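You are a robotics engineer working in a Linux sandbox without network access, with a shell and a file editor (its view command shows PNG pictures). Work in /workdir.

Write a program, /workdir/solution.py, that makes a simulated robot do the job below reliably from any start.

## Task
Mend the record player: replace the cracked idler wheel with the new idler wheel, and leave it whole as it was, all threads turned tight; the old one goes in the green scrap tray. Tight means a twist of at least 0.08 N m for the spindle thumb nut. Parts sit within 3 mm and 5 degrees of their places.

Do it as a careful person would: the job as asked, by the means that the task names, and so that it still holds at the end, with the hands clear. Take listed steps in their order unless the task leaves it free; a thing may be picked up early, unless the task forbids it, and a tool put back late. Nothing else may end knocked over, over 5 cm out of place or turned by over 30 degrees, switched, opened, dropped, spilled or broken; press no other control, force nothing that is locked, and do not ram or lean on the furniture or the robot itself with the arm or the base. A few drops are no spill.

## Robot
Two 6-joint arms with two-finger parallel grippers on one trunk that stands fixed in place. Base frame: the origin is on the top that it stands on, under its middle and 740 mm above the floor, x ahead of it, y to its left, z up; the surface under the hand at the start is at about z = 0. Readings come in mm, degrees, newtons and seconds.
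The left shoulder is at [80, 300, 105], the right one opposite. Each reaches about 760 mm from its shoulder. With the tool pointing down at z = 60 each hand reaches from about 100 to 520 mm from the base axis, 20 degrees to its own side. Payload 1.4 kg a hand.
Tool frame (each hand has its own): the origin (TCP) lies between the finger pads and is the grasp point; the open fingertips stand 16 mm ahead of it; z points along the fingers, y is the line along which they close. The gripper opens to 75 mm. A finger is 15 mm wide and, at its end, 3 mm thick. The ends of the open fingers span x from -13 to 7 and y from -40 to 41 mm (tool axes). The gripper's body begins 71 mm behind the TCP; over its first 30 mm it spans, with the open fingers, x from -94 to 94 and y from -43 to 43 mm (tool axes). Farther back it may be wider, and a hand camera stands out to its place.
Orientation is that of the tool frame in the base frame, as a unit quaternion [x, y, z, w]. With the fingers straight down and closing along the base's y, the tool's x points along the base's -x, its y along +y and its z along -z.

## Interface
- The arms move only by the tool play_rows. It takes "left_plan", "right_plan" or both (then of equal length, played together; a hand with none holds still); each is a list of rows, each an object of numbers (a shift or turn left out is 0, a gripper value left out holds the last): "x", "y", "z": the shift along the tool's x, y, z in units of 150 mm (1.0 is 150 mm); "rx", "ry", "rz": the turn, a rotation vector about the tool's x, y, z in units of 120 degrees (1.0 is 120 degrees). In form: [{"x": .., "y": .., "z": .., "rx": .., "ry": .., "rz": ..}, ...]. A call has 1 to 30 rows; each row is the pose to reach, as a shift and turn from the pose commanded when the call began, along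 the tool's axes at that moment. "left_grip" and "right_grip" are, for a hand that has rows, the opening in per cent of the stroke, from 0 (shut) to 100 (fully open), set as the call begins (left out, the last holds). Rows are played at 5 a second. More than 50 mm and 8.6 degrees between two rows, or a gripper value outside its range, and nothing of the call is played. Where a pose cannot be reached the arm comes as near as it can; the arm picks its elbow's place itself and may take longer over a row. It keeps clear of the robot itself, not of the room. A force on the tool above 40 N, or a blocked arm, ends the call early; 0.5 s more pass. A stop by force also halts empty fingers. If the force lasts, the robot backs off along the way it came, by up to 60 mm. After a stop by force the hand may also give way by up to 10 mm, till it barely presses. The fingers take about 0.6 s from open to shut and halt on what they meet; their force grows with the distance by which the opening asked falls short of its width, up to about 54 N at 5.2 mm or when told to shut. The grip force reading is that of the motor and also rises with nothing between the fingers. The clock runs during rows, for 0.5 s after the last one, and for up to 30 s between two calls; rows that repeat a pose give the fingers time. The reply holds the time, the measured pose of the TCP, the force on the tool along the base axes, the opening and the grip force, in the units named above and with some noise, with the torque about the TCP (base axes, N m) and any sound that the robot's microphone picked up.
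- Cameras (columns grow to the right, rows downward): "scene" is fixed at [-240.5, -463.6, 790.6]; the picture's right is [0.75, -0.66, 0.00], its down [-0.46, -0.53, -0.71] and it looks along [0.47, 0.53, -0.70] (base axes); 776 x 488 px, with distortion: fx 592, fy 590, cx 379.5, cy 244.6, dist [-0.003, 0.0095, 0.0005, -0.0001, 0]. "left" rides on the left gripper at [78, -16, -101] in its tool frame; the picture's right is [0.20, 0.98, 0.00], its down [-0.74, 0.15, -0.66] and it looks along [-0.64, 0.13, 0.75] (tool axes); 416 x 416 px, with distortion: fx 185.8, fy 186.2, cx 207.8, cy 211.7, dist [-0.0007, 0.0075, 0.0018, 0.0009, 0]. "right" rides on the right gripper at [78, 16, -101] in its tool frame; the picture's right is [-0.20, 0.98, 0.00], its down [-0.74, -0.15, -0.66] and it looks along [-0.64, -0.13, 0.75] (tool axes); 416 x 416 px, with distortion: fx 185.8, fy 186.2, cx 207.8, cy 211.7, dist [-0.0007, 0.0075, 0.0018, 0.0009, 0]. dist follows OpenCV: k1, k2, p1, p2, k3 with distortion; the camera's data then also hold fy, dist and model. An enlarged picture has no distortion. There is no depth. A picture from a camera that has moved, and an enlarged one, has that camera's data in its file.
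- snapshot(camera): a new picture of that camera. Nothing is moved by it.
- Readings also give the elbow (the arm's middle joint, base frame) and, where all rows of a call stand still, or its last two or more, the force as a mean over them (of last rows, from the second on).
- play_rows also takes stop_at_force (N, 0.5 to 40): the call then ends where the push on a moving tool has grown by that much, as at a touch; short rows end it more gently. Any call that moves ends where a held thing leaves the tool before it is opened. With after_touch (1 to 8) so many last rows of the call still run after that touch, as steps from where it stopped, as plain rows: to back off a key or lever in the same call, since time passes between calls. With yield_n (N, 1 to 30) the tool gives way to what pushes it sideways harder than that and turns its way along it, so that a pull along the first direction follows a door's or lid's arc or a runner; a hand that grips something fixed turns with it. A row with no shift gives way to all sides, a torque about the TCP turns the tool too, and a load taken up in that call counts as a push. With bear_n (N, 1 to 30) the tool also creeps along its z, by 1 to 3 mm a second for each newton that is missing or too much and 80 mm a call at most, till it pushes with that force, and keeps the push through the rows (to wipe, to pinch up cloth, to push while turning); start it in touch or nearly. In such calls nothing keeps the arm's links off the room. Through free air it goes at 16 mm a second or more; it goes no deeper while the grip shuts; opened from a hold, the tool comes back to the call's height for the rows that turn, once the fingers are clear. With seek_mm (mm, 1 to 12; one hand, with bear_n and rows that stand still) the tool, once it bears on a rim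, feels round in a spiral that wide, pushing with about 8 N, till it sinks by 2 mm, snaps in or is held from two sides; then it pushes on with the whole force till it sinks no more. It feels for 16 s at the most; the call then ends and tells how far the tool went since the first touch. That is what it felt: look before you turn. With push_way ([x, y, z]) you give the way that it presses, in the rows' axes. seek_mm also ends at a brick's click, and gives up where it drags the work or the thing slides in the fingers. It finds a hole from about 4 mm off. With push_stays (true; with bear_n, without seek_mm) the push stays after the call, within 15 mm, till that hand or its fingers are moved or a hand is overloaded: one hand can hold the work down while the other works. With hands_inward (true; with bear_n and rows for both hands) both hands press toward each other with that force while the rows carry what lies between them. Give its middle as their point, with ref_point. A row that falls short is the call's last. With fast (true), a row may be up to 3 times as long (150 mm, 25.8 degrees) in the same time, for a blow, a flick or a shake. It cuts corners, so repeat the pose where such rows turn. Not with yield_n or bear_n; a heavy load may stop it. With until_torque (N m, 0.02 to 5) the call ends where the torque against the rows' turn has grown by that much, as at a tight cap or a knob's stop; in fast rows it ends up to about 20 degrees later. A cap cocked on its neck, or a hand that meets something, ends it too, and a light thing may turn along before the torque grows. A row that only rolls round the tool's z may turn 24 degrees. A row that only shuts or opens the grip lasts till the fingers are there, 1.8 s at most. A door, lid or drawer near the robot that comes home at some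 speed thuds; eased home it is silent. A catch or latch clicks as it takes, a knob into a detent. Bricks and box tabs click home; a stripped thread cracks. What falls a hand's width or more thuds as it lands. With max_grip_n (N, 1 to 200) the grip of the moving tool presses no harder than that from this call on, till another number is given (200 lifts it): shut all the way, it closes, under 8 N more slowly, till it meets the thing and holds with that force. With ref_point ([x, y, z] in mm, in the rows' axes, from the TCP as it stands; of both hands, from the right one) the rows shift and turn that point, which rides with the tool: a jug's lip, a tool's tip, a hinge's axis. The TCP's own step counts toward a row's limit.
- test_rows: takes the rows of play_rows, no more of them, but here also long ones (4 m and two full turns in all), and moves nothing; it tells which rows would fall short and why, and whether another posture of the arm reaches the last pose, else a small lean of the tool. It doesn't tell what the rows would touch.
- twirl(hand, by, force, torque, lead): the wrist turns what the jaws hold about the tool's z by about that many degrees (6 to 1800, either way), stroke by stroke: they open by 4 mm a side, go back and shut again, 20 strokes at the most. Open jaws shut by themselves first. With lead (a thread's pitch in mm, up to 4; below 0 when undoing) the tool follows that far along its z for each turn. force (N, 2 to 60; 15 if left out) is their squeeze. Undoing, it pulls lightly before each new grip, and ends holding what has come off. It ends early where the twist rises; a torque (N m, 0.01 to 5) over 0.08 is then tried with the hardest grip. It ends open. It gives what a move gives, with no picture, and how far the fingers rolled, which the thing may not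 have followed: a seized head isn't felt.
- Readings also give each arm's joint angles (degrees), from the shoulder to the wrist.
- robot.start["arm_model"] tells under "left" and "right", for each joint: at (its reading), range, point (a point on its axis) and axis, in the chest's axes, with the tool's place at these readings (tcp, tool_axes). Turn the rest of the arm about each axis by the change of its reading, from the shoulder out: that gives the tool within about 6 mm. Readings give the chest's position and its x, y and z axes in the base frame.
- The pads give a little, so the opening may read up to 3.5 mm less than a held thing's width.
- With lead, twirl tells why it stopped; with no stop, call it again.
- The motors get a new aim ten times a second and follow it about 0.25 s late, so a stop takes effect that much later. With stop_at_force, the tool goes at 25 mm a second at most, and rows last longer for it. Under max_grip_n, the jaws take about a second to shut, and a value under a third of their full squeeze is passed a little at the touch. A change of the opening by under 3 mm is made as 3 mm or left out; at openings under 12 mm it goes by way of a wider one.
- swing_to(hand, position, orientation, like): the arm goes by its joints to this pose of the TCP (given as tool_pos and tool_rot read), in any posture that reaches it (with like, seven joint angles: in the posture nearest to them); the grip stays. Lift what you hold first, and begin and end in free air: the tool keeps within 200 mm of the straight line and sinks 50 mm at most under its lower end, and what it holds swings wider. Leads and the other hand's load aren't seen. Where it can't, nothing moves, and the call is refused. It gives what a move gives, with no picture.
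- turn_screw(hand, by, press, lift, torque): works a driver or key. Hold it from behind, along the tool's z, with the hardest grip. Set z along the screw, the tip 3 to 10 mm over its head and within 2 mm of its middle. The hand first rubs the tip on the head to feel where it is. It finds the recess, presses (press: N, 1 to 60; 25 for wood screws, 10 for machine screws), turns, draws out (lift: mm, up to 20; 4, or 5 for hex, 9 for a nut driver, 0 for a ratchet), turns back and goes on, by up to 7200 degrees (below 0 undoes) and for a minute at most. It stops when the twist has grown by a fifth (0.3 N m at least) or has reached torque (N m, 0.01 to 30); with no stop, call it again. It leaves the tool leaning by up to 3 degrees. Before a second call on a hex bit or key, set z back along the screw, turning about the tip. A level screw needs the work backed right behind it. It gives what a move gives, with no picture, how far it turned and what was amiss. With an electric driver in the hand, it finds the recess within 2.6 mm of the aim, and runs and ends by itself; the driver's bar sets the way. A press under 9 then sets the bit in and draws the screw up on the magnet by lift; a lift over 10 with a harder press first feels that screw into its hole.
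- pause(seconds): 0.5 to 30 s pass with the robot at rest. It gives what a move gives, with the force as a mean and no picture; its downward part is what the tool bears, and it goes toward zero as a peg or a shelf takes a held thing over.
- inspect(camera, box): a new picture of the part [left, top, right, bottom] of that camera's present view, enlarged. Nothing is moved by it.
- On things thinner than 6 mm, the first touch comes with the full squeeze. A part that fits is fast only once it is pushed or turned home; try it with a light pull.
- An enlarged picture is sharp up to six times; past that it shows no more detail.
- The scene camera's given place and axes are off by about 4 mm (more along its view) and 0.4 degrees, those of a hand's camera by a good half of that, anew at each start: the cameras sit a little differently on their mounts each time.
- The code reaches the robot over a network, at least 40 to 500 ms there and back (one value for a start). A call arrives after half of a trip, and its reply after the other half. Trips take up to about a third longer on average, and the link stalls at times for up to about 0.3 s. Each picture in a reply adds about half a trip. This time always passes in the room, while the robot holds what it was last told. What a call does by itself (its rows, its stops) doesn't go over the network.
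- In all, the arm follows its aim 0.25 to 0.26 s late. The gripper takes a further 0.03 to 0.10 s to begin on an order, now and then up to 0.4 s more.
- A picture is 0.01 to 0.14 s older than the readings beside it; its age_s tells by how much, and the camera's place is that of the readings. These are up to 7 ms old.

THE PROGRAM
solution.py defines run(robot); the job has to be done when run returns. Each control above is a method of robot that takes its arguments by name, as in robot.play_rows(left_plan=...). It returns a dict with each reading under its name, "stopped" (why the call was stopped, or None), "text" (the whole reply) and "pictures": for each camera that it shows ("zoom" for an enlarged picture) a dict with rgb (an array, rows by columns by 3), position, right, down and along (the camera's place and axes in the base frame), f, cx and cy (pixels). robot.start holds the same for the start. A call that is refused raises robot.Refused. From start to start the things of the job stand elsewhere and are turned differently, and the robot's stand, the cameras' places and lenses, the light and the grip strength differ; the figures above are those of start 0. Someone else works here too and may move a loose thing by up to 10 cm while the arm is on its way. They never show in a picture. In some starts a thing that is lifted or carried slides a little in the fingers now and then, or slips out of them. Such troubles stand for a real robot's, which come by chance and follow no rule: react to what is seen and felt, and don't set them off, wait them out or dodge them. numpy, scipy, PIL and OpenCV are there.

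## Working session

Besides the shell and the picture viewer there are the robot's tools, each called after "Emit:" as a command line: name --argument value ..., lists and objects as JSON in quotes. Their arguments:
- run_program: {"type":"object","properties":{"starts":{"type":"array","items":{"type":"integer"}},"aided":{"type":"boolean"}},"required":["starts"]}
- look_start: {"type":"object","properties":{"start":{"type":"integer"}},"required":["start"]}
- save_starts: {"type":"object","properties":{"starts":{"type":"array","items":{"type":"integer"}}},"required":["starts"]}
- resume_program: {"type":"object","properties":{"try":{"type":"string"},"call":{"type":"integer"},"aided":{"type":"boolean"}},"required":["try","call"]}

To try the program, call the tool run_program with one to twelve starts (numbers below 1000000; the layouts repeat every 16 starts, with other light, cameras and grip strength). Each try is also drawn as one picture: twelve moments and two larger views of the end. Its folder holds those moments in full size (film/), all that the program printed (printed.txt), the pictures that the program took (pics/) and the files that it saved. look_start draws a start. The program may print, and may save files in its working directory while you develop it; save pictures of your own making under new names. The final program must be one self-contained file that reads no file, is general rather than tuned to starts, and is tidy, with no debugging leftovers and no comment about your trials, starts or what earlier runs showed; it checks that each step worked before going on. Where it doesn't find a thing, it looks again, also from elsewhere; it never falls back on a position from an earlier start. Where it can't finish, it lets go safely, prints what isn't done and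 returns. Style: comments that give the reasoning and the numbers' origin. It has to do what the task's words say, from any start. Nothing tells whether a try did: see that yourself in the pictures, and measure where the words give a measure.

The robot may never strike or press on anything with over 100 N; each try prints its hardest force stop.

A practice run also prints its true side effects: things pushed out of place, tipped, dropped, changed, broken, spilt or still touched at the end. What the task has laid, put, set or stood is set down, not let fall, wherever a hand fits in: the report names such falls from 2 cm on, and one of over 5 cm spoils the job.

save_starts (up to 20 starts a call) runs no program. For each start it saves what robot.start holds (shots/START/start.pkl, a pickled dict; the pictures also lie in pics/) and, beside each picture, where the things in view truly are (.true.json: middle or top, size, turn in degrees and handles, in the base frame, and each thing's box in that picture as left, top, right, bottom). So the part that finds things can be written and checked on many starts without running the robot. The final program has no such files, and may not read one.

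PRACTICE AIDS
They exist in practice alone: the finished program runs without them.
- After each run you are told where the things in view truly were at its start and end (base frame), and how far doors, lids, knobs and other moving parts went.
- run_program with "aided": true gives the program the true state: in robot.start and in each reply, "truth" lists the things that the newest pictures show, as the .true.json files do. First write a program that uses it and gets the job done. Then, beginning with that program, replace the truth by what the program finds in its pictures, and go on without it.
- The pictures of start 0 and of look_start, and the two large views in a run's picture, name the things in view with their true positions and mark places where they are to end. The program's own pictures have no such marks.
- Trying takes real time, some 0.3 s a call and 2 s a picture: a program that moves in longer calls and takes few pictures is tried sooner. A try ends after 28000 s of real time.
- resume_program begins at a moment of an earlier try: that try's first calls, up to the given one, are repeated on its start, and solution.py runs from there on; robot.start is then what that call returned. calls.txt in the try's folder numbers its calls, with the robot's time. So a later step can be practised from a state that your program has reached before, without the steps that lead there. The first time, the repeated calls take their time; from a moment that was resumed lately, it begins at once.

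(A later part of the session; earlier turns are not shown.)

```bash
cd /workdir && wc -l src/*.py && cat src/a_geometry.py src/b_vision.py
```

```text
  109 src/a_geometry.py
  148 src/b_vision.py
  121 src/c_things.py
  281 src/d_arm.py
  329 src/e_bench.py
  334 src/f_job.py
 1322 total
"""Mend the record player: put the new idler wheel in and the cracked one into the scrap tray.

Order of work, from the leaflet: thumb nut off, platter off, idler clip off, wheels changed,
then clip, platter and nut back on.  The left hand does nut, platter and clip; the right hand,
on whose side the new wheel and the tray stand, changes the wheels.

The arms' readings are millimetres and degrees off, so they only serve to get near.  Each grasp
and each fit is steered by the hand's own camera, which sees fingers, part and player at once.
Units are mm, degrees and newtons; a pose is a 4 x 4 matrix; a part's origin is the middle of
its underside.
"""
import re

import cv2
import numpy as np
from scipy.optimize import least_squares
from scipy.spatial import ConvexHull
from scipy.spatial.transform import Rotation

inv = np.linalg.inv
norm = np.linalg.norm


class Trouble(Exception):
    """The job cannot go on."""


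class Setback(Exception):
    """A step failed in a way that looking again and repeating it can mend."""


# ----------------------------------------------------------------------------- geometry

def twist(six):
    """The pose for a shift and a rotation vector."""
    pose = np.eye(4)
    pose[:3, :3] = Rotation.from_rotvec(np.array(six[3:], float), degrees=True).as_matrix()
    pose[:3, 3] = six[:3]
    return pose


def untwist(pose):
    return np.r_[pose[:3, 3], Rotation.from_matrix(pose[:3, :3]).as_rotvec(degrees=True)]


def frame(x=0, y=0, z=0, yaw=0):
    return twist([x, y, z, 0, 0, yaw])


def from_axes(axes, position):
    pose = np.eye(4)
    pose[:3, :3] = Rotation.from_matrix(np.transpose(axes)).as_matrix()
    pose[:3, 3] = position
    return pose


def apply(pose, points):
    return np.asarray(points, float) @ pose[:3, :3].T + pose[:3, 3]


def bearing(vector):
    return np.degrees(np.arctan2(vector[1], vector[0]))


def wrap(angle):
    return (angle + 180) % 360 - 180


def slope(pose):
    """The angle between the pose's z and the vertical."""
    return np.degrees(np.arccos(np.clip(pose[2, 2], -1, 1)))


def ring(radius, z, angles, centre=(0, 0)):
    a = np.radians(angles)
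    return np.c_[centre[0] + radius * np.cos(a), centre[1] + radius * np.sin(a), np.full(len(a), z)]


class Solid:
    """A convex body that can hide things from a camera or be in the hand's way."""

    def __init__(self, corners):
        self.corners = np.array(corners, float)
        self.planes = np.unique(ConvexHull(self.corners).equations.round(6), axis=0)

    @classmethod
    def box(cls, xs, ys, zs):
        return cls([(x, y, z) for x in xs for y in ys for z in zs])

    @classmethod
    def drum(cls, radius, zs, centre=(0, 0)):
        return cls(np.vstack([ring(radius, z, np.arange(0, 360, 18), centre) for z in zs]))

    def moved(self, pose):
        return Solid(apply(pose, self.corners))

    def distance(self, points):
        """Negative inside; outside it errs on the short side."""
        return (points @ self.planes[:, :3].T + self.planes[:, 3]).max(-1)

    def hides(self, points, eye):
        start = points @ self.planes[:, :3].T + self.planes[:, 3]
        gain = self.planes[:, :3] @ eye + self.planes[:, 3] - start
        cross = -start / np.where(np.abs(gain) < 1e-9, 1e-9, gain)
        enters = np.where(gain <= -1e-9, cross, 0).max(1)
        leaves = np.where(gain > -1e-9, cross, 1).min(1)
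        return np.maximum(enters, 0) < np.minimum(leaves, 1)


# ------------------------------------------------------------------------------- vision

# Mixes of red, green and blue that are higher inside an edge than outside it.
LIGHT = np.array([0.25, 0.6, 0.15])
DARK = -LIGHT
YELLOW = np.array([0.6, 0.4, -1.0])
NO_BLUE = np.array([0.0, 0.0, -1.0])
BROWN = np.array([1.0, -1.0, 0.0])
GREEN = np.array([-0.6, 1.0, -0.4])


class Picture:
    """A picture and its pinhole.  All that are measured in come from inspect, without distortion."""

    def __init__(self, shot):
        self.pose = from_axes([shot["right"], shot["down"], shot["along"]], shot["position"])
        self.focal = np.array([shot["f"], shot.get("fy", shot["f"])])
        self.centre = np.array([shot["cx"], shot["cy"]]) - 0.5  # array indices name pixel middles
        self.size = np.array(shot["rgb"].shape[1::-1])
        self.image = cv2.GaussianBlur(shot["rgb"].astype(np.float32), (0, 0), 0.8)

    def pixels(self, points):
        return points[..., :2] / np.maximum(points[..., 2:], 1e-3) * self.focal + self.centre

    def shows(self, pixels):
        return ((pixels > 3) & (pixels < self.size - 4)).all(-1)

    def colours(self, pixels):
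        at = np.clip(pixels, -9, 9999).astype(np.float32)
        return cv2.remap(self.image, at[..., 0], at[..., 1], cv2.INTER_LINEAR,
                         borderMode=cv2.BORDER_REPLICATE)


# An edge list has a row for each sample: point, direction along, direction outward, colour mix.

def arc(radius, z, mix, count, span=(0, 360), centre=(0, 0)):
    angles = span[0] + (np.arange(count) + 0.5) * (span[1] - span[0]) / count
    return np.stack([ring(radius, z, angles, centre), ring(1, 0, angles + 90), ring(1, 0, angles),
                     np.tile(mix, (count, 1))], 1)


def line(start, end, outward, mix, count):
    along = np.subtract(end, start)
    points = start + along * ((np.arange(count) + 0.5) / count)[:, None]
    return np.stack(np.broadcast_arrays(points, along / norm(along), np.array(outward), mix), 1)


def silhouette(eye, bottom, top, count, centre=(0, 0)):
    """Outline of an upright drum from above: near side of its foot, far side of its top.

    bottom and top are (radius, height, colour mix); returns those two arcs."""
    away = eye[:2] - centre
    toward = bearing(away)
    half = np.degrees(np.arccos(min(1, bottom[0] / norm(away))))
    near = arc(*bottom, int(count * half / 180), (toward - 0.85 * half, toward + 0.85 * half), centre)
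    far = arc(*top, count - len(near), (toward + 1.1 * half, toward + 360 - 1.1 * half), centre)
    return [near, far]


def match(picture, pose, edges, reach):
    """Looks across each edge, `reach` pixels either way, for a step in its colour mix.

    Returns where the steps are, the directions of search and a weight from their strength."""
    point, along, outward, mix = edges.transpose(1, 0, 2)
    pixel = picture.pixels(apply(pose, point))
    tangent = picture.pixels(apply(pose, point + 0.1 * along)) - pixel
    tangent /= norm(tangent, axis=1, keepdims=True) + 1e-12
    normal = tangent[:, ::-1] * [-1, 1]
    out = picture.pixels(apply(pose, point + 0.1 * outward)) - pixel
    normal *= np.sign((out * normal).sum(1, keepdims=True))
    steps = np.arange(-reach - 1, reach + 1.01, 0.5)
    across = pixel[:, None] + steps[:, None] * normal[:, None]
    # Three parallel profiles average the grain out.
    profile = sum(picture.colours(across + side * tangent[:, None]) for side in (-1.5, 0, 1.5)) / 3
    profile = (profile * mix[:, None]).sum(2)
    drop, steps = profile[:, :-2] - profile[:, 2:], steps[1:-1]
    peak = np.zeros(drop.shape, bool)
    peak[:, 1:-1] = (drop[:, 1:-1] >= drop[:, :-2]) & (drop[:, 1:-1] > drop[:, 2:])
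    best = (drop * peak * np.exp(-0.5 * (steps / (0.8 * reach)) ** 2)).argmax(1).clip(1, len(steps) - 2)
    rows = np.arange(len(best))
    before, top, after = (drop[rows, best + k] for k in (-1, 0, 1))
    shift = steps[best] + 0.25 * np.clip((before - after) / np.minimum(before - 2 * top + after, -1e-6), -1, 1)
    # A step of 2 grey levels stands out of the grain; from 10 on all steps are equally sure.
    weight = np.where(peak[rows, best] & (top > 2), np.minimum(top / 10, 1), 0)
    return pixel + shift[:, None] * normal, normal, weight


def fit(picture, guess, outline, blockers, spread, reaches):
    """Refines a thing's pose in the camera's frame until its edges lie on those in the picture.

    outline(eye) lists the edges seen from a place, blockers are solids in the camera's frame,
    spread says how far each of the six coordinates may be from the guess, and reaches are the
    widths of search in turn.  Returns the pose and the share of the edges in view that it meets."""
    pose, stiffness = guess, np.diag(1 / np.square(spread))
    for reach in reaches:
        edges = np.vstack(outline(inv(pose)[:3, 3]))
        seen = apply(pose, edges[:, 0])
        in_view = (seen[:, 2] > 20) & picture.shows(picture.pixels(seen))
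        for solid in blockers:  # they stand in keeping with the guess
            in_view &= ~solid.hides(apply(guess, edges[:, 0]), np.zeros(3))
        edges = edges[in_view]
        if len(edges) < 20:
            return guess, 0.0
        found, normal, strength = match(picture, pose, edges, reach)

        def misses(trial):
            return ((picture.pixels(apply(trial, edges[:, 0])) - found) * normal).sum(1)

        for scale in (reach / 2, reach / 4, reach / 6, reach / 6):
            miss = misses(pose)
            change = np.stack([misses(pose @ twist(step)) - miss for step in 0.01 * np.eye(6)], 1) / 0.01
            weight = strength / (1 + (miss / max(scale, 0.5)) ** 2) ** 2  # false matches fade out
            pull = change.T @ (weight * miss) + stiffness @ untwist(inv(guess) @ pose)
            pose = pose @ twist(-np.linalg.solve(change.T @ (change * weight[:, None]) + stiffness, pull))
    return pose, np.mean((np.abs(misses(pose)) < max(1.0, reach / 3)) & (strength > 0))


def scan(picture, view, thing, places, yaws=(0,)):
    """Coarse search: tries a thing at each place and yaw.  Returns the poses with their scores.

    view takes base points to the camera's frame.  The score, at most 1, is the mean contrast
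    across the thing's marks, sampled inside and outside.  Taken between logarithms it depends on
    neither exposure nor colour cast; a ratio of e^0.4 = 1.5 counts in full."""
    def score(batch, yaw):
        point, _, outward = (thing.marks[:, :3] @ frame(yaw=yaw)[:3, :3].T).transpose(1, 0, 2)
        inside, outside = (picture.pixels(apply(view, batch[:, None] + point + side * thing.gap * outward))
                           for side in (-1, 1))
        ratio = np.log((picture.colours(inside) + 6) / (picture.colours(outside) + 6))
        contrast = np.clip((ratio * thing.marks[:, 3]).sum(2) / 0.4, -1, 1)
        return (contrast * picture.shows(inside) * picture.shows(outside)).mean(1)

    batches = np.array_split(places, len(places) // 5000 + 1)
    scores = np.array([np.concatenate([score(batch, yaw) for batch in batches]) for yaw in yaws])
    best, turns = scores.max(0), np.asarray(yaws)[scores.argmax(0)]
    found = []
    while len(found) < 3 and best.max() > 0:
        k = best.argmax()
        found.append((frame(*places[k], turns[k]), best[k]))
        best = np.where(norm(places - places[k], axis=1) < 15, 0, best)
    return found


def grid(centre, half, pitch):
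    """Places in a square round the centre, at its height."""
    steps = np.arange(-(half // pitch), half // pitch + 1) * pitch
    return np.array([(x, y, 0) for x in steps for y in steps]) + centre
```

```bash
cd /workdir && cat src/c_things.py src/d_arm.py
```

```text
# ------------------------------------------------------------------------ the things

# The player's frame has its origin on the bench under the spindle, and x toward the tone arm.
# All sizes here were measured in the hand cameras' pictures.
DECK_X, DECK_Y, DECK_Z = (-88.0, 152.0), (-99.5, 90.5), 57.8
SPINDLE, SPINDLE_TOP = (0.0, 0.0), 112.0
POST, POST_TOP = (38.0, -38.0), 79.5  # the idler wheel's post
MOTOR = (14.6, -38.0)
KNOB = (-72.1, -81.7)

PLAYER_SOLIDS = [
    Solid.box((-93, 157), (-104.5, 95.5), (0, DECK_Z - 1)),  # case
    Solid.box((113, 139), (-92, 86), (80, 101)),             # tone arm
    Solid.box((110, 142), (52, 84), (57, 85)),               # its bearing
    Solid.drum(11, (57, 72), KNOB),
    Solid.drum(8.5, (57, 69.5), SPINDLE),
    Solid.drum(3.7, (69, SPINDLE_TOP), SPINDLE),
    Solid.drum(2.7, (57, POST_TOP), POST),
    Solid.drum(2.7, (59, 73), MOTOR),
]
TRAY_HALF, TRAY_FLOOR, TRAY_TOP = (50.0, 42.5), 4.0, 22.0

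# The robot keeps clear of itself; these are the trunk's foot and the plates that its arms stand on.
STAND_SOLIDS = [Solid.drum(50, (0, 60), (-20, 0))] + [Solid.box((15, 105), (y - 105, y + 105), (0, 15))
                                                     for y in (-300, 300)]
BENCH_LEFT = 400.0  # the bench ends flush with the left arm's plate


def border(xs, ys, z, mix, pitch):
    """The four sides of a rectangle, short of its rounded corners: low x, high x, low y, high y."""
    (x0, x1), (y0, y1) = xs, ys
    sides = [((x0, y0 + 6), (x0, y1 - 6), (-1, 0, 0)), ((x1, y0 + 6), (x1, y1 - 6), (1, 0, 0)),
             ((x0 + 6, y0), (x1 - 6, y0), (0, -1, 0)), ((x0 + 6, y1), (x1 - 6, y1), (0, 1, 0))]
    return [line(np.r_[a, z], np.r_[b, z], outward, mix, int(norm(np.subtract(a, b)) / pitch))
            for a, b, outward in sides]


def deck_outline(eye):
    return border(DECK_X, DECK_Y, DECK_Z, LIGHT, 4) + [
        arc(7.1, 58.2, DARK, 24, (60, 300), MOTOR),
        *silhouette(eye, (9, DECK_Z, NO_BLUE), (9, 70, NO_BLUE), 36, SPINDLE)]


def tray_outline(eye):
    """A far wall's rim stands out against the bench, a near one's against the shade inside."""
    a, b = TRAY_HALF
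    near = eye[0] < -a, eye[0] > a, eye[1] < -b, eye[1] > b
    outer = border((-a, a), (-b, b), TRAY_TOP - 0.5, GREEN, 3)
    inner = border((2.7 - a, a - 2.7), (2.7 - b, b - 2.7), TRAY_TOP - 0.3, DARK, 5)
    return [inner[side] if near[side] else outer[side] for side in range(4)]


def nut_outline(eye):
    # Brass mirrors its surroundings, so its brightness is anything; but it never holds blue.
    return silhouette(eye, (12.1, 0.6, NO_BLUE), (11.9, 11, NO_BLUE), 72) + [arc(3.3, 11, DARK, 24)]


def clip_outline(eye):
    # Between the fingers its top lies in shade, where only the lack of blue is left of the yellow.
    return silhouette(eye, (7.1, 0, YELLOW), (6.1, 10.2, NO_BLUE), 60) + [arc(2.7, 10.1, -YELLOW, 12)]


def platter_outline(eye):
    return [arc(75.1, 26, DARK, 120), *silhouette(eye, (19.05, 27.2, LIGHT), (19.1, 39.5, LIGHT), 72)]


def old_wheel_outline(eye):
    # Its grey tyre is now lighter and now darker than what lies behind; the brown disc is sure.
    return [arc(15, 8, BROWN, 72)]


def new_wheel_outline(eye):
    return [arc(15, 8, LIGHT, 72), arc(2.8, 10.2, DARK, 12), *silhouette(eye, (20, 0.6, DARK), (20, 7.8, DARK), 48)]


class Thing:
    """Something to be found: outline is for the fine fit, marks and gap for the coarse scan."""

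    def __init__(self, name, radius, outline, marks, gap, solids):
        self.name, self.radius, self.outline, self.solids = name, radius, outline, solids
        self.marks, self.gap = np.vstack(marks), gap
        self.freedom = (10, 10, 4, 1, 1, 0.01)  # how far from its guessed pose on the bench it may seem
        self.pose = None  # in the base frame, as last seen; None while unknown or in a hand


class Part(Thing):
    """A round part with a bore, which goes on a pin of the player."""

    def __init__(self, name, outline, marks, gap, drums, *, side, width, tips, squeeze, lean, pin, seat, entry):
        # The solids stay a little inside the true shape, so that they do not hide its own edges.
        super().__init__(name, drums[0][0], outline, marks, gap,
                         [Solid.drum(radius - 0.9, (low + 0.7, high - 0.7)) for radius, low, high in drums])
        self.height = drums[-1][2]
        self.side = side        # the hand that handles it
        self.width = width      # of what the fingers close on
        self.tips = tips        # height of the fingertips over its underside
        self.squeeze = squeeze  # N
        self.lean = lean        # of the hand from the vertical; it spares the wrist's pitch joint
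        self.pin = pin
        self.seat = seat        # its height when it is home
        self.entry = entry      # its height when the bore's mouth meets the pin's tip
        self.mounted = False    # whether it is on its pin, home or not


def make_parts():
    wheel = dict(drums=[(20, 0, 8), (6, 7, 10)], side="right", width=40, tips=1.5, squeeze=40, lean=10,
                 pin=POST, seat=61.0, entry=POST_TOP)
    return (
        Part("thumb nut", nut_outline, [arc(13, 6, YELLOW, 16)], 6, [(12.5, 0, 11)], side="left", width=25,
             tips=3.5, squeeze=25, lean=0, pin=SPINDLE, seat=103.0, entry=SPINDLE_TOP),
        # The platter's bore begins 8 mm above its rim.
        Part("platter", platter_outline, [arc(21, 34, LIGHT, 16), arc(76, 26, DARK, 24)], 8,
             [(78.5, 0, 26), (19, 25, 40)], side="left", width=38, tips=29.5, squeeze=60, lean=6,
             pin=SPINDLE, seat=62.0, entry=SPINDLE_TOP - 8),
        Part("idler clip", clip_outline, [arc(8.5, 5, YELLOW, 16)], 4, [(7, 0, 10)], side="left", width=14,
             tips=2.5, squeeze=60, lean=0, pin=POST, seat=71.5, entry=POST_TOP),
        Part("cracked wheel", old_wheel_outline, [arc(15, 8, BROWN, 24)], 3, **wheel),
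        Part("new wheel", new_wheel_outline, [arc(14.7, 8, LIGHT, 24), arc(20.5, 6, DARK, 16)], 2.8, **wheel),
    )


# ------------------------------------------------------------------------------ the arms

JOINTS = [0, 1, 3, 4, 5, 6]  # of the seven readings, the third is no joint of this arm
# Friction holds each joint until its command is this far ahead; gravity adds a little bias.
FRICTION = np.array([0.35, 0.9, 0.8, 0.55, 0.65, 0.55])
BIAS = np.array([0, -0.1, -0.2, 0, 0, 0])
STROKE = 75.0    # the fingers' full opening
FINGERTIP = 17.0  # how far ahead of the TCP the fingertips touch

# Corners of the finger's edges that the hand camera sees: x, y from the inner face, z.
FINGER_EDGES = [
    ((6.04, 0.06, 15.14), (-5.7, -0.15, 13.96), (0, -1, 0), 8),
    ((-5.7, -0.15, 13.96), (-30.89, 0.74, -15.01), (0, -1, 0), 24),
    ((6.69, 2.79, 15.8), (6.72, 7.74, -12.19), (0, 1, 0), 16),
    ((6.72, 7.74, -12.19), (6.83, 15.1, -30.02), (0, 1, 0), 14),
]


def finger_outline(width):
    edges = []
    for side in (-1, 1):
        for start, end, outward, count in FINGER_EDGES:
            a, b, mirror = np.add(start, (0, width / 2, 0)), np.add(end, (0, width / 2, 0)), np.array([1, side, 1])
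            edges.append(line((a + 0.12 * (b - a)) * mirror, (b + 0.12 * (a - b)) * mirror,
                              outward * mirror, DARK, count))
    return edges


def finger_section(z):
    """The finger is a wedge that widens toward -x: its least x and its thickness at this z."""
    return -6 - 0.87 * (FINGERTIP - z), np.interp(-z, (-FINGERTIP, 12, 30, 71), (3, 8, 15, 30))


def hand_solids(width):
    fingers = [Solid([(x, side * (width / 2 + y), z) for z in (FINGERTIP, -71) for least, thick in [finger_section(z)]
                      for x in (least, 7.5) for y in (0, thick)]) for side in (-1, 1)]
    return fingers + [Solid.box((-94, 8), (-52, 52), (-150, -58))]


def hand_points(width):
    """Points all over fingers, body and camera, close enough for the spindle not to slip between."""
    points = [(x, y, z) for x in np.linspace(-94, 104, 12) for y in np.linspace(-43, 43, 5)
              for z in (-71 if x < 20 else -82, -125)]
    for z in np.linspace(FINGERTIP, -71, 16):
        least, thick = finger_section(z)
        points += [(x, side * (width / 2 + y), z) for side in (-1, 1) for y in (0, thick)
                   for x in np.linspace(least, 7, int((7 - least) / 7) + 2)]
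    return np.array(points)


def hand_frame(yaw, lean):
    """Fingers down, leaning toward `yaw`, which is also the way that the camera looks."""
    return frame(yaw=yaw) @ twist([0, 0, 0, 0, 180 - lean, 0])


def raised(pose, by):
    return frame(z=by) @ pose


class Arm:
    """One arm, driven joint by joint, since friction and the readings' errors sit in the joints.

    joints are the readings, aim the command, and offset what the camera says that the readings
    lack.  The poses that it takes and gives are true ones, as far as that is known."""

    def __init__(self, robot, side):
        self.robot, self.side = robot, side
        model, chest = robot.start["arm_model"][side], np.array(robot.start["chest position"]).round()
        self.zero, self.range = np.array(model["at"])[JOINTS], np.array(model["range"])[JOINTS]
        self.axes = np.array(model["axis"])[JOINTS]
        self.axes /= norm(self.axes, axis=1, keepdims=True)
        self.pivots = np.array(model["point"])[JOINTS] + chest
        self.tool = from_axes(model["tool_axes"], model["tcp"] + chest)
        self.home = frame(260, self.pivots[0, 1], 150) @ hand_frame(0, 0)
        self.offset = self.surveyed = self.trim = np.zeros(6)
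        self.part = self.hold = None  # what it holds, and that part's pose in the tool's frame
        self.take(robot.start)
        self.aim = self.joints
        self.lens = Picture(robot.start["pictures"][side])
        self.mount = inv(self.lens.pose) @ self.forward(self.joints)[0]  # the tool, seen from the camera

    # ---- kinematics

    def forward(self, joints):
        """The tool's pose, and its shift and turn for a degree of each joint."""
        pose, axes, pivots = np.eye(4), [], []
        turns = Rotation.from_rotvec(self.axes * (joints - self.zero)[:, None], degrees=True).as_matrix()
        for axis, pivot, turn in zip(self.axes, self.pivots, turns):
            axes.append(pose[:3, :3] @ axis)
            pivots.append(apply(pose, pivot))
            pose = pose @ np.block([[turn, (pivot - turn @ pivot)[:, None]], [np.zeros(3), 1]])
        pose = pose @ self.tool
        return pose, np.vstack([np.radians(np.cross(axes, pose[:3, 3] - pivots)).T, np.transpose(axes)])

    @staticmethod
    def gap(pose, goal):
        """Shift and turn from a pose to a goal, along the base's axes."""
        return np.r_[goal[:3, 3] - pose[:3, 3], untwist(goal @ inv(pose))[3:]]

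    def solve(self, goal, joints, limited=True):
        """The readings that give this pose.  Where a joint runs out, the hand leans instead."""
        low, high = self.range[:, 0] + 1, self.range[:, 1] - 1
        for _ in range(30):
            pose, jacobian = self.forward(joints + self.offset)
            gap = self.gap(pose, goal)
            step = np.linalg.solve(jacobian.T @ jacobian + 1e-4 * np.eye(6), jacobian.T @ gap)
            stuck = limited & (((joints >= high) & (step > 0)) | ((joints <= low) & (step < 0)))
            if stuck.any():
                jacobian = jacobian * ~stuck
                step = np.linalg.solve(jacobian.T @ jacobian + 1e-4 * np.eye(6), jacobian.T @ gap)
            joints = joints + step * min(1, 15 / max(abs(step).max(), 1e-9))
            joints = joints.clip(low, high) if limited else joints
            if abs(step).max() < 1e-3:
                break
        return joints

    def reaches(self, goal):
        usual = self.zero + [self.outward(goal) * self.axes[0, 2], 0, 0, 0, 0, 0]
        gap = self.gap(self.forward(self.solve(goal, usual) + self.offset)[0], goal)
        return norm(gap[:3]) < 2 and norm(gap[3:]) < 3

    def outward(self, pose):
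        """The bearing of a place from the arm's foot: the yaw at which the wrist is not rolled."""
        return bearing(pose[:3, 3] - self.pivots[0])

    def roll(self, pose):
        return wrap(bearing(pose[:3, 1]) - 90 - self.outward(pose))

    @property
    def pose(self):
        return self.forward(self.joints + self.offset)[0]

    @property
    def view(self):
        """Takes base points to the camera's frame."""
        return self.mount @ inv(self.pose)

    def is_really_at(self, pose):
        self.offset = self.offset + self.solve(pose, self.joints, limited=False) - self.joints

    # ---- readings

    def take(self, reply):
        self.reply, self.width = reply, reply[self.side + "_gripper_width"]
        # The angles are rounded to 0.1 degrees; the tool's pose, read with them, fills that in.
        joints = np.array(reply[self.side + "_joint angles"])[JOINTS]
        read = from_axes(Rotation.from_quat(reply[self.side + "_tool_rot"]).as_matrix().T,
                         reply[self.side + "_tool_pos"])
        pose, jacobian = self.forward(joints)
        noise = np.array([0.15] * 3 + [0.05] * 3)
        self.joints = joints + np.linalg.lstsq(np.vstack([jacobian / noise[:, None], np.eye(6) / 0.035]),
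                                               np.r_[self.gap(pose, read) / noise, np.zeros(6)], rcond=None)[0]

    def picture(self, around=None, radius=0):
        """The camera's whole view, or enlarged to `radius` mm round a point of the base frame."""
        box = np.r_[0, 0, self.lens.size]
        if around is not None:
            point = apply(self.view, around)
            half = np.clip(radius * self.lens.focal[0] / max(point[2], 50), self.lens.size[0] / 12, 150)
            middle = self.lens.pixels(point).clip(half, self.lens.size - half)
            box = np.r_[middle - half, middle + half]
        return Picture(self.robot.inspect(camera=self.side, box=box.tolist())["pictures"]["zoom"])

    def calibrate(self):
        """The camera sits a few mm off its given place; the open fingers show where it really is."""
        picture = self.picture(apply(self.pose, (-4, 0, -4)), 66)
        mount, share = fit(picture, self.mount, lambda eye: finger_outline(self.width), [],
                           (3, 3, 3, 0.3, 0.3, 0.3), (20, 14, 10, 6, 4, 3, 3))
        if share > 0.6:
            self.mount = mount
        return share > 0.6

    # ---- motion

    def swing(self, aim):
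        """An absolute move, which also makes the command known."""
        self.aim, goal = aim, self.forward(aim)[0]
        self.take(self.robot.swing_to(hand=self.side, position=goal[:3, 3].tolist(),
                                      orientation=Rotation.from_matrix(goal[:3, :3]).as_quat().tolist(),
                                      like=np.insert(aim, 2, 0).tolist()))

    def plan(self, aims):
        """The robot's rows for these commands."""
        begin = inv(self.forward(self.aim)[0])
        return {self.side + "_plan": [
            dict(zip(("x", "y", "z", "rx", "ry", "rz"),
                     (untwist(begin @ self.forward(aim)[0]) / ([150] * 3 + [120] * 3)).tolist())) for aim in aims]}

    @staticmethod
    def short_rows(reply):
        """The rows, counted from 1, that the robot's own body stands in the way of."""
        listed = re.search(r"(?:fall short|as the arm can): row ([\d, ]+)", reply["text"])
        return [int(row) for row in re.findall(r"\d+", listed.group(1))] if listed else []

    def gets_through(self, poses):
        """Asks the robot whether the end of this path is clear of its body."""
        aims = self.aims_through(poses, step=60, turn=30)
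        aims = aims[::len(aims) // 27 + 1] + aims[-2:]
        return max(self.short_rows(self.robot.test_rows(**self.plan(aims))), default=0) < len(aims) - 2

    def play(self, aims, opening=None, **options):
        """Commands these joint angles, a row each.  Returns why it stopped early, if it did."""
        longest = np.array([45, 8.4]) * (3 if options.get("fast") else 1)
        rows, last = [], self.aim
        for aim in aims:
            aim = aim.clip(self.range[:, 0] + 0.1, self.range[:, 1] - 0.1)
            step = self.gap(self.forward(last)[0], self.forward(aim)[0])
            count = int(max(norm(step.reshape(2, 3), axis=1) / longest)) + 1
            rows += list(np.linspace(last, aim, count + 1)[1:])
            last = aim
        if opening is not None:
            options[self.side + "_grip"] = float(np.clip(100 * opening / STROKE, 0, 100))
        for first in range(0, len(rows), 30):
            chunk = rows[first:first + 30]
            self.take(self.robot.play_rows(**self.plan(chunk), **options))
            stopped = self.reply["stopped"]
            self.aim = self.joints if stopped else chunk[-1]  # a stop sets the command to the reading
            if not stopped and len(chunk) in self.short_rows(self.reply):
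                self.swing(self.joints)
                raise Setback("the arm's own body is in its way")
            if self.part and self.width < self.part.width - 5:
                raise Setback(f"the {self.part.name} slipped out of the fingers")
            if stopped:
                return stopped
        return None

    def between(self, start, end, step, turn=7):
        """Poses from one to another.  The way curves round the arm's foot, and so keeps off it."""
        foot = self.pivots[0] * [1, 1, 0]
        ends = np.array([[norm((pose[:3, 3] - foot)[:2]), self.outward(pose), pose[2, 3], self.roll(pose)]
                         for pose in (start, end)])

        def upright(radius, outward, z, roll):
            return frame(*foot, outward) @ frame(radius, 0, z, roll)

        first = inv(upright(*ends[0])) @ start
        lean = untwist(inv(first) @ inv(upright(*ends[1])) @ end)
        change = ends[1] - ends[0]
        count = int(max(norm(end[:3, 3] - start[:3, 3]) / step, abs(change[1] + change[3]) / turn, norm(lean) / 5)) + 1
        return [upright(*(ends[0] + t * change)) @ first @ twist(t * lean) for t in np.arange(1, count + 1) / count]

    def aims_through(self, poses, step=25, turn=7):
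        """Commands for a path.  Each joint is told more by what friction will take from it."""
        wanted = resting = self.joints
        ahead, start, aims = (self.aim - self.joints - self.trim - BIAS).clip(-FRICTION, FRICTION), self.pose, []
        for end in poses:
            for pose in self.between(start, end, step, turn):
                wanted = self.solve(pose, wanted)
                moves = np.abs(wanted - resting) > 0.08
                ahead = np.where(moves, FRICTION * np.sign(wanted - resting), ahead)
                resting = np.where(moves, wanted, resting)
                aims.append(wanted + ahead + BIAS + self.trim)
            start = end
        return aims

    def move(self, *poses, step=25, **options):
        aims = self.aims_through(poses, step)
        stopped = self.play(aims + aims[-1:], **options)  # the repeated row lets it come to rest
        if stopped:
            raise Setback(stopped)

    def approach(self, goal):
        """Comes down on the goal from just above it, and learns how the load makes the arm sag.

        A small correction sticks and then jumps; a fresh run from above ends within about 0.7 mm."""
        above = [raised(goal, 8)] if self.pose[2, 3] < goal[2, 3] + 6 else []
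        self.move(*above, goal, step=5)
        self.trim = (self.trim + 0.4 * (self.solve(goal, self.joints) - self.joints)).clip(-1.5, 1.5)

    def relax(self):
        """Takes out the force with which the hand presses."""
        self.play([self.joints + BIAS + self.trim] * 2)

    def shut(self, force):
        self.play([self.aim], opening=0, max_grip_n=force)

    def open(self, width):
        self.part, self.trim = None, np.zeros(6)
        self.play([self.aim], opening=width)
```

```bash
cd /workdir && cat src/e_bench.py
```

```text
# ------------------------------------------------------------- what is where on the bench

GOOD_FIT = 0.6  # a right fit meets 80 to 100 % of the edges in view, a wrong one under half
LOOK_HEIGHT = 155  # of the TCP: the fingers clear the player, and the wrist is still upright
# Places to look from when a thing is not where it was, for each hand.
TOURS = {"left": [(240, 90), (250, 230), (270, 330), (160, 130), (330, 40), (200, -20), (380, 220)],
         "right": [(160, -170), (260, -170), (90, -120), (210, -30), (220, 60), (330, -100), (270, -290)]}


class Bench:
    """Keeps track of the player, its parts and the tray, and looks for them."""

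    def __init__(self, robot):
        self.robot = robot
        self.arms = {side: Arm(robot, side) for side in ("left", "right")}
        self.nut, self.platter, self.clip, self.old_wheel, self.new_wheel = self.parts = make_parts()
        for part in self.parts[:4]:
            part.mounted = True
        self.player = Thing("record player", 190, self.player_outline,
                            border(DECK_X, DECK_Y, DECK_Z, LIGHT, 12), 7, PLAYER_SOLIDS)
        a, b = TRAY_HALF
        walls = [Solid.box((x - 1, x + 1), (1 - b, b - 1), (1, TRAY_TOP - 1)) for x in (2 - a, a - 2)] + \
                [Solid.box((1 - a, a - 1), (y - 1, y + 1), (1, TRAY_TOP - 1)) for y in (2 - b, b - 2)]
        self.tray = Thing("scrap tray", 66, tray_outline, border((-a, a), (-b, b), 15, GREEN, 10), 9, walls)
        self.tray.freedom = (10, 10, 3, 0.1, 0.1, 10)  # its rim alone tells no slope

    # ---- the model

    def player_outline(self, eye):
        edges = deck_outline(eye)
        for part in (self.platter, self.old_wheel, self.new_wheel):
            if part.mounted:
                place = np.array([*part.pin, part.seat])
                shift = np.vstack([place, np.zeros((3, 3))])
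                edges += [arcs + shift for arcs in part.outline(eye - place)]
        return edges

    def on_pin(self, part, height, yaw=0):
        return self.player.pose @ frame(*part.pin, height, yaw - bearing(self.player.pose[:3, 0]))

    def place_player(self, pose):
        """What is on the player goes along with it."""
        for part in self.parts:
            if self.player.pose is None:
                part.pose = pose @ frame(*part.pin, part.seat) if part.mounted else None
            elif part.pose is not None and part.pose[2, 3] > DECK_Z - 10:
                part.pose = pose @ inv(self.player.pose) @ part.pose
        self.player.pose = pose

    def solids(self, but=None):
        return [solid.moved(thing.pose) for thing in (self.player, self.tray, *self.parts)
                if thing.pose is not None and thing is not but for solid in thing.solids]

    def obstacles(self, but=None):
        solids = self.solids(but) + STAND_SOLIDS
        if self.player.pose is not None:
            # The leaflet stands behind the player and leans back by over 30 degrees; that room is left to it.
            foot = apply(self.player.pose, PLAYER_SOLIDS[0].corners)[:, 0].max() + 10
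            solids.append(Solid([(foot + x, y, z) for x, z in ((0, 0), (155, 270), (300, 0)) for y in (-320, 350)]))
        return solids

    def blockers(self, arm, but=None):
        """All that can hide an edge from a hand's camera, in that camera's frame."""
        in_hand = hand_solids(max(arm.width, arm.part.width) if arm.part else arm.width)
        if arm.part and arm.part is not but:
            in_hand += [solid.moved(arm.hold) for solid in arm.part.solids]
        return [solid.moved(arm.mount) for solid in in_hand] + [solid.moved(arm.view) for solid in self.solids(but)]

    def resting_places(self, thing, places):
        """These places, each at the height of the surface that is there."""
        places = places * [1, 1, 0]
        if not isinstance(thing, Part):
            return places
        if thing is self.platter and self.player.pose is None:
            return places + [0, 0, thing.seat]
        tops = [(self.player, DECK_X, DECK_Y, DECK_Z)]
        if self.tray.pose is not None:
            tops.append((self.tray, (-TRAY_HALF[0], TRAY_HALF[0]), (-TRAY_HALF[1], TRAY_HALF[1]), TRAY_FLOOR))
        for support, xs, ys, z in tops:
            x, y, _ = apply(inv(support.pose), places).T
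            places[(x > xs[0]) & (x < xs[1]) & (y > ys[0]) & (y < ys[1]), 2] = z
        for part, radius, top in ((self.old_wheel, 20, 8), (self.new_wheel, 20, 8), (self.platter, 78, 26),
                                  (self.platter, 19, 40)):
            if part is not thing and part.pose is not None:
                over = norm(places[:, :2] - part.pose[:2, 3], axis=1) < radius
                places[over, 2] = np.maximum(places[over, 2], part.pose[2, 3] + top)
        return places

    # ---- moving about

    def clearance(self, points, poses, but=None):
        """How near to anything these points come, which ride with the tool."""
        points = np.vstack([apply(pose, points) for pose in poses])
        # What lies wholly below the hand is what it works on, not something in its way.
        return min((solid.distance(points).min() for solid in self.obstacles(but)
                    if solid.corners[:, 2].max() > points[:, 2].min() - 2), default=np.inf)

    def best_turn(self, arm, pose_for, opening, but=None):
        """Of the poses pose_for(yaw), the one with room enough that rolls the wrist least, or None."""
        outward, choices = arm.outward(pose_for(0)), []
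        for roll in range(-100, 101, 10):
            pose = pose_for(outward + roll)
            room = self.clearance(hand_points(opening), [pose, raised(pose, 25)], but)
            if room > 0 and arm.reaches(pose):
                choices.append((min(room, 12) - abs(roll) / 60, pose))
        for _, pose in sorted(choices, key=lambda choice: -choice[0]):
            # The margin, 4 mm down and 4 mm toward the arm's foot, is for what later looks will correct.
            margin = frame(*ring(-4, -4, [outward])[0]) @ pose
            if arm.gets_through([*self.way(arm, raised(pose, np.clip(150 - pose[2, 3], 0, 30)), opening), pose, margin]):
                LOG("  turn", arm.roll(pose), "room %.1f" % _) #dev
                return pose
        return None

    def way(self, arm, goal, opening):
        """The corners of a way to a pose, no higher than needed, so that a slip is a short fall."""
        start, points = arm.pose, hand_points(max(arm.width, opening))
        if arm.part:
            underside = [ring(radius, 0, np.linspace(0, 360, int(radius) + 2))
                         for radius in np.arange(arm.part.radius, 0, -5)]
            points = np.vstack([points, apply(arm.hold, np.vstack(underside))])
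        for height in np.r_[np.arange(max(start[2, 3], goal[2, 3]), 170, 8), 172]:
            corners = [raised(pose, height - pose[2, 3]) for pose in (start, goal)]
            level = corners[:1] + arm.between(*corners, step=12)
            if self.clearance(points, [raised(pose, -9) for pose in level]) > 3:
                break
        return [corner for corner, end in zip(corners, (start, goal)) if abs(corner[2, 3] - end[2, 3]) > 1] + [goal]

    def travel(self, arm, goal, opening=None):
        arm.move(*self.way(arm, goal, opening or 0), opening=opening)

    def look_from(self, arm, place):
        """Takes the camera over a place, or as near as is comfortable; False if the arm cannot."""
        foot = arm.pivots[0, :2]
        radius = norm(place[:2] - foot)
        place = foot + (place[:2] - foot) * np.clip(radius, 175, 410) / radius
        lean = 15 if radius > 340 else 0  # far out, the wrist cannot hold the hand upright
        pose = self.best_turn(arm, lambda yaw: frame(*place, LOOK_HEIGHT) @ hand_frame(yaw, lean), STROKE)
        if pose is not None:
            self.travel(arm, pose, None if arm.part else STROKE)
        return pose is not None

    # ---- seeing

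    def fit_player(self, arm, picture, pose, rough):
        """The player's pose in the camera's frame, or None."""
        guess = arm.view @ pose
        blockers = self.blockers(arm) if self.player.pose is not None else self.blockers(arm) + [
            solid.moved(guess) for solid in PLAYER_SOLIDS + [s.moved(frame(z=self.platter.seat)) for s in self.platter.solids]]
        spread = (15, 15, 15, 4, 4, 4) if rough else (3, 3, 3, 0.7, 0.7, 0.7)
        # A wide search can catch on the wrong one of parallel edges, so a narrow one competes.
        seen, share = max((fit(picture, guess, self.player.outline, blockers, spread, reaches)
                           for reaches in ((16, 12, 8, 5, 3, 3), (8, 5, 3, 3), (4, 3, 2.5))), key=lambda found: found[1])
        LOG("  player", arm.side, "share %.2f" % share, untwist(inv(arm.pose) @ pose @ inv(seen) @ arm.mount), pic=picture, T=seen, mount=arm.mount, w=arm.width, state=[p.mounted for p in self.parts], held=arm.part and arm.part.name, hold=arm.hold) #dev
        return seen if share > GOOD_FIT else None

    def sight_player(self, arm):
        """Searches the camera's view for the player; returns its pose in the camera's frame."""
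        picture, view = arm.picture(), arm.view
        below = arm.pose[:3, 3] * [1, 1, 0]
        if self.platter.mounted:
            hubs = scan(picture, view, self.platter, grid(below + [0, 0, self.platter.seat], 160, 4))
            searches = [(grid(hub[:3, 3] * [1, 1, 0], 16, 4), range(0, 360, 4)) for hub, _ in hubs]
        else:
            searches = [(grid(below, 160, 5), bearing(self.player.pose[:3, 0]) + np.arange(-40, 41, 4))]
        last = self.player.pose
        for places, yaws in searches:
            for pose, _ in scan(picture, view, self.player, places, yaws)[:2]:
                if last is not None:
                    self.place_player(pose)
                seen = self.fit_player(arm, picture, pose, rough=True)
                if last is not None:
                    self.place_player(last)
                if seen is not None:
                    return seen
        return None

    def find_player(self, arm):
        """Returns the tool's true pose in the player's frame, from wherever that was found."""
        for place in self.lookouts(self.platter if self.player.pose is None else self.player, arm):
            if self.look_from(arm, place):
                seen = self.sight_player(arm)
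                if seen is not None:
                    return inv(seen) @ arm.mount
        raise Trouble("the record player is not to be found")

    def survey(self):
        """Finds the player and, from three looks with each hand, tells its place from the arms' errors."""
        looks = []

        def misfit(unknown):
            offsets = dict(zip(self.arms.values(), unknown[3:].reshape(2, 6)))
            gaps = [arm.gap(arm.forward(joints + offsets[arm])[0], frame(*unknown[:2], 0, unknown[2]) @ tool)
                    for arm, joints, tool in looks]
            # A look is good to 1 mm and 0.4 degrees; the joints are off by some 2 degrees.
            return np.r_[np.ravel(gaps / np.array([1] * 3 + [0.4] * 3)), unknown[3:] / 2]

        for side, rolls, lean in (("left", (70, -70), 0), ("right", (-55, 45), 15)):
            arm = self.arms[side]
            for roll in (None, *rolls):
                if roll is None:
                    tool = self.find_player(arm)
                    over = frame(*arm.pose[:2, 3], LOOK_HEIGHT)
                else:
                    self.travel(arm, over @ hand_frame(arm.outward(over) + roll, lean))
                    tool = self.look(arm, rough=True)
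                looks.append((arm, arm.joints, tool))
                rough = arm.pose @ inv(tool)
                solved = least_squares(misfit, np.r_[rough[:2, 3], bearing(rough[:3, 0]), np.zeros(12)])
                self.place_player(frame(*solved.x[:2], 0, solved.x[2]))
                arm.is_really_at(self.player.pose @ tool)
                LOG("survey", solved.x, "worst %.1f" % np.abs(solved.fun).max()) #dev
            self.travel(arm, arm.home)
        if np.abs(solved.fun).max() > 6:
            raise Setback("the record player moved between the looks")
        for arm, offset in zip(self.arms.values(), solved.x[3:].reshape(2, 6)):
            arm.offset = arm.surveyed = offset

    def regain_player(self, arm):
        """Looks for the player anew."""
        arm.offset = arm.surveyed
        tool = self.find_player(arm)
        pose = arm.pose @ inv(tool)
        moved = untwist(inv(self.player.pose) @ pose)
        # Up to 6 mm and 2 degrees may be the arm's own error; beyond that the player was moved.
        if norm(moved[:2]) > 6 or abs(moved[5]) > 2:
            self.place_player(frame(*pose[:2, 3], 0, bearing(pose[:3, 0])))
        arm.is_really_at(self.player.pose @ tool)

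    def look(self, arm, rough=False):
        """Corrects the arm's pose by the player.  Returns the tool's pose in the player's frame."""
        seen = self.fit_player(arm, arm.picture(), self.player.pose, rough)
        if seen is None:
            raise Setback("the record player is not where it was")
        arm.is_really_at(self.player.pose @ inv(seen) @ arm.mount)
        return inv(seen) @ arm.mount

    def measure(self, arm, thing, guess, spread, search):
        """Fits a thing in an enlarged picture, within `search` mm of a guess.  Its pose, or None."""
        picture = arm.picture(apply(guess, (0, 0, 5)), thing.radius + search + 4)
        pixel_mm = apply(arm.view, guess[:3, 3])[2] / picture.focal[0]
        blockers = self.blockers(arm, but=thing)
        starts = [guess]
        for pose, _ in scan(picture, arm.view, thing, grid(guess[:3, 3], search, max(1, thing.gap / 4)),
                            [bearing(guess[:3, 0])])[:1]:
            starts.append(frame(*(pose - guess)[:3, 3]) @ guess)
        reaches = np.maximum(np.array([3, 2, 1.3, 1, 1]) * max(1, thing.radius / 25) / pixel_mm, 3)
        # An outline is true to 0.1 mm however large the picture, so enlarging must not outweigh the guess.
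        spread = np.multiply(spread, pixel_mm / 0.4)
        seen, share = max((fit(picture, arm.view @ start, thing.outline, blockers, spread, reaches)
                           for start in starts), key=lambda found: found[1])
        pose = inv(arm.view) @ seen
        LOG("  measure", thing.name, "share %.2f" % share, arm.gap(guess, pose), pic=picture, T=seen, mount=arm.mount, w=arm.width, name=thing.name, view=arm.view, held=arm.part is thing) #dev
        return pose if share > GOOD_FIT else None

    def locate(self, arm, thing, search=12):
        """Measures a resting thing anew.  False if it is not there."""
        on_player = thing.pose[2, 3] > DECK_Z - 10
        if on_player:
            self.look(arm)
        spread = (10, 10, 0.2, 0.1, 0.1, 0.01) if on_player else thing.freedom
        pose = self.measure(arm, thing, thing.pose, spread, search)
        if pose is not None:
            # It lies flat at a known height, so what the picture adds to that is the arm's error.
            thing.pose = frame(*pose[:2, 3], thing.pose[2, 3], bearing(pose[:3, 0]))
            arm.is_really_at(thing.pose @ inv(pose) @ arm.pose)
        return pose is not None

    def is_on_pin(self, arm, part, heights):
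        """Looks for a part on its pin, near each of these heights, and measures how high it sits."""
        self.look(arm)
        for height in heights:
            # The bore has some play on the pin.
            pose = self.measure(arm, part, self.on_pin(part, height), (0.15, 0.15, 5, 0.3, 0.3, 0.01), 1)
            if pose is not None and part.seat - 2 < pose[2, 3] < part.entry + 2:
                part.pose, part.mounted = self.on_pin(part, pose[2, 3]), True
                return True
        return False

    def check_hold(self, arm):
        """Measures how the part now lies in the fingers, where it may have slid."""
        part = arm.part
        pose = self.measure(arm, part, arm.pose @ arm.hold, (1, 1, 1, 1, 1, 0.01), 8)
        if pose is not None:
            arm.hold = inv(arm.pose) @ pose
            LOG("  hold", (inv(arm.hold))[:3, 3], "slope %.1f" % slope(pose)) #dev
        return pose is not None

    def scene_guesses(self, thing):
        """Where the fixed camera sees something like it."""
        lens = Picture(self.robot.start["pictures"]["scene"])
        places = grid((220, 0, 0), 400, max(2.5, thing.gap / 2))
        places = places[(places[:, 0] > -40) & (places[:, 0] < 460)]
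        pixels = lens.pixels(apply(inv(lens.pose), places))
        box = np.r_[pixels.min(0).clip(0), np.minimum(pixels.max(0), lens.size)]
        picture = Picture(self.robot.inspect(camera="scene", box=box.tolist())["pictures"]["zoom"])
        found = scan(picture, inv(picture.pose), thing, self.resting_places(thing, places), self.yaws_of(thing))
        LOG("  scene", thing.name, [(p[:3, 3].round(), round(float(s), 2)) for p, s in found]) #dev
        return [pose[:3, 3] for pose, score in found if score > 0.6]

    def yaws_of(self, thing):
        if thing is self.tray:
            return range(0, 180, 15)
        if thing is self.player:
            return bearing(thing.pose[:3, 0]) + np.arange(-40, 41, 8)
        return [0 if thing.pose is None else bearing(thing.pose[:3, 0])]

    def lookouts(self, thing, arm):
        """Places to look from: where it last was, where the fixed camera has it, then all about."""
        if thing.pose is not None:
            yield thing.pose[:3, 3]
        yield from self.scene_guesses(thing)
        yield from (np.array([x, y, 0]) for x, y in TOURS[arm.side])

    def find(self, arm, thing):
        """Searches for a loose thing until a close look confirms it."""
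        for place in self.lookouts(thing, arm):
            if not self.look_from(arm, place):
                continue
            places = self.resting_places(thing, grid(place, 160, max(1.5, thing.gap / 2)))
            found = scan(arm.picture(), arm.view, thing, places, self.yaws_of(thing))
            LOG("  find", thing.name, place, [(p[:3, 3].round(), round(float(s), 2)) for p, s in found]) #dev
            for guess, score in found:
                pose = self.measure(arm, thing, guess, thing.freedom, 6) if score > 0.45 else None
                if pose is not None:
                    thing.pose = frame(*pose[:2, 3], guess[2, 3], bearing(pose[:3, 0]))
                    return
        raise Trouble(f"the {thing.name} is not to be found")
```

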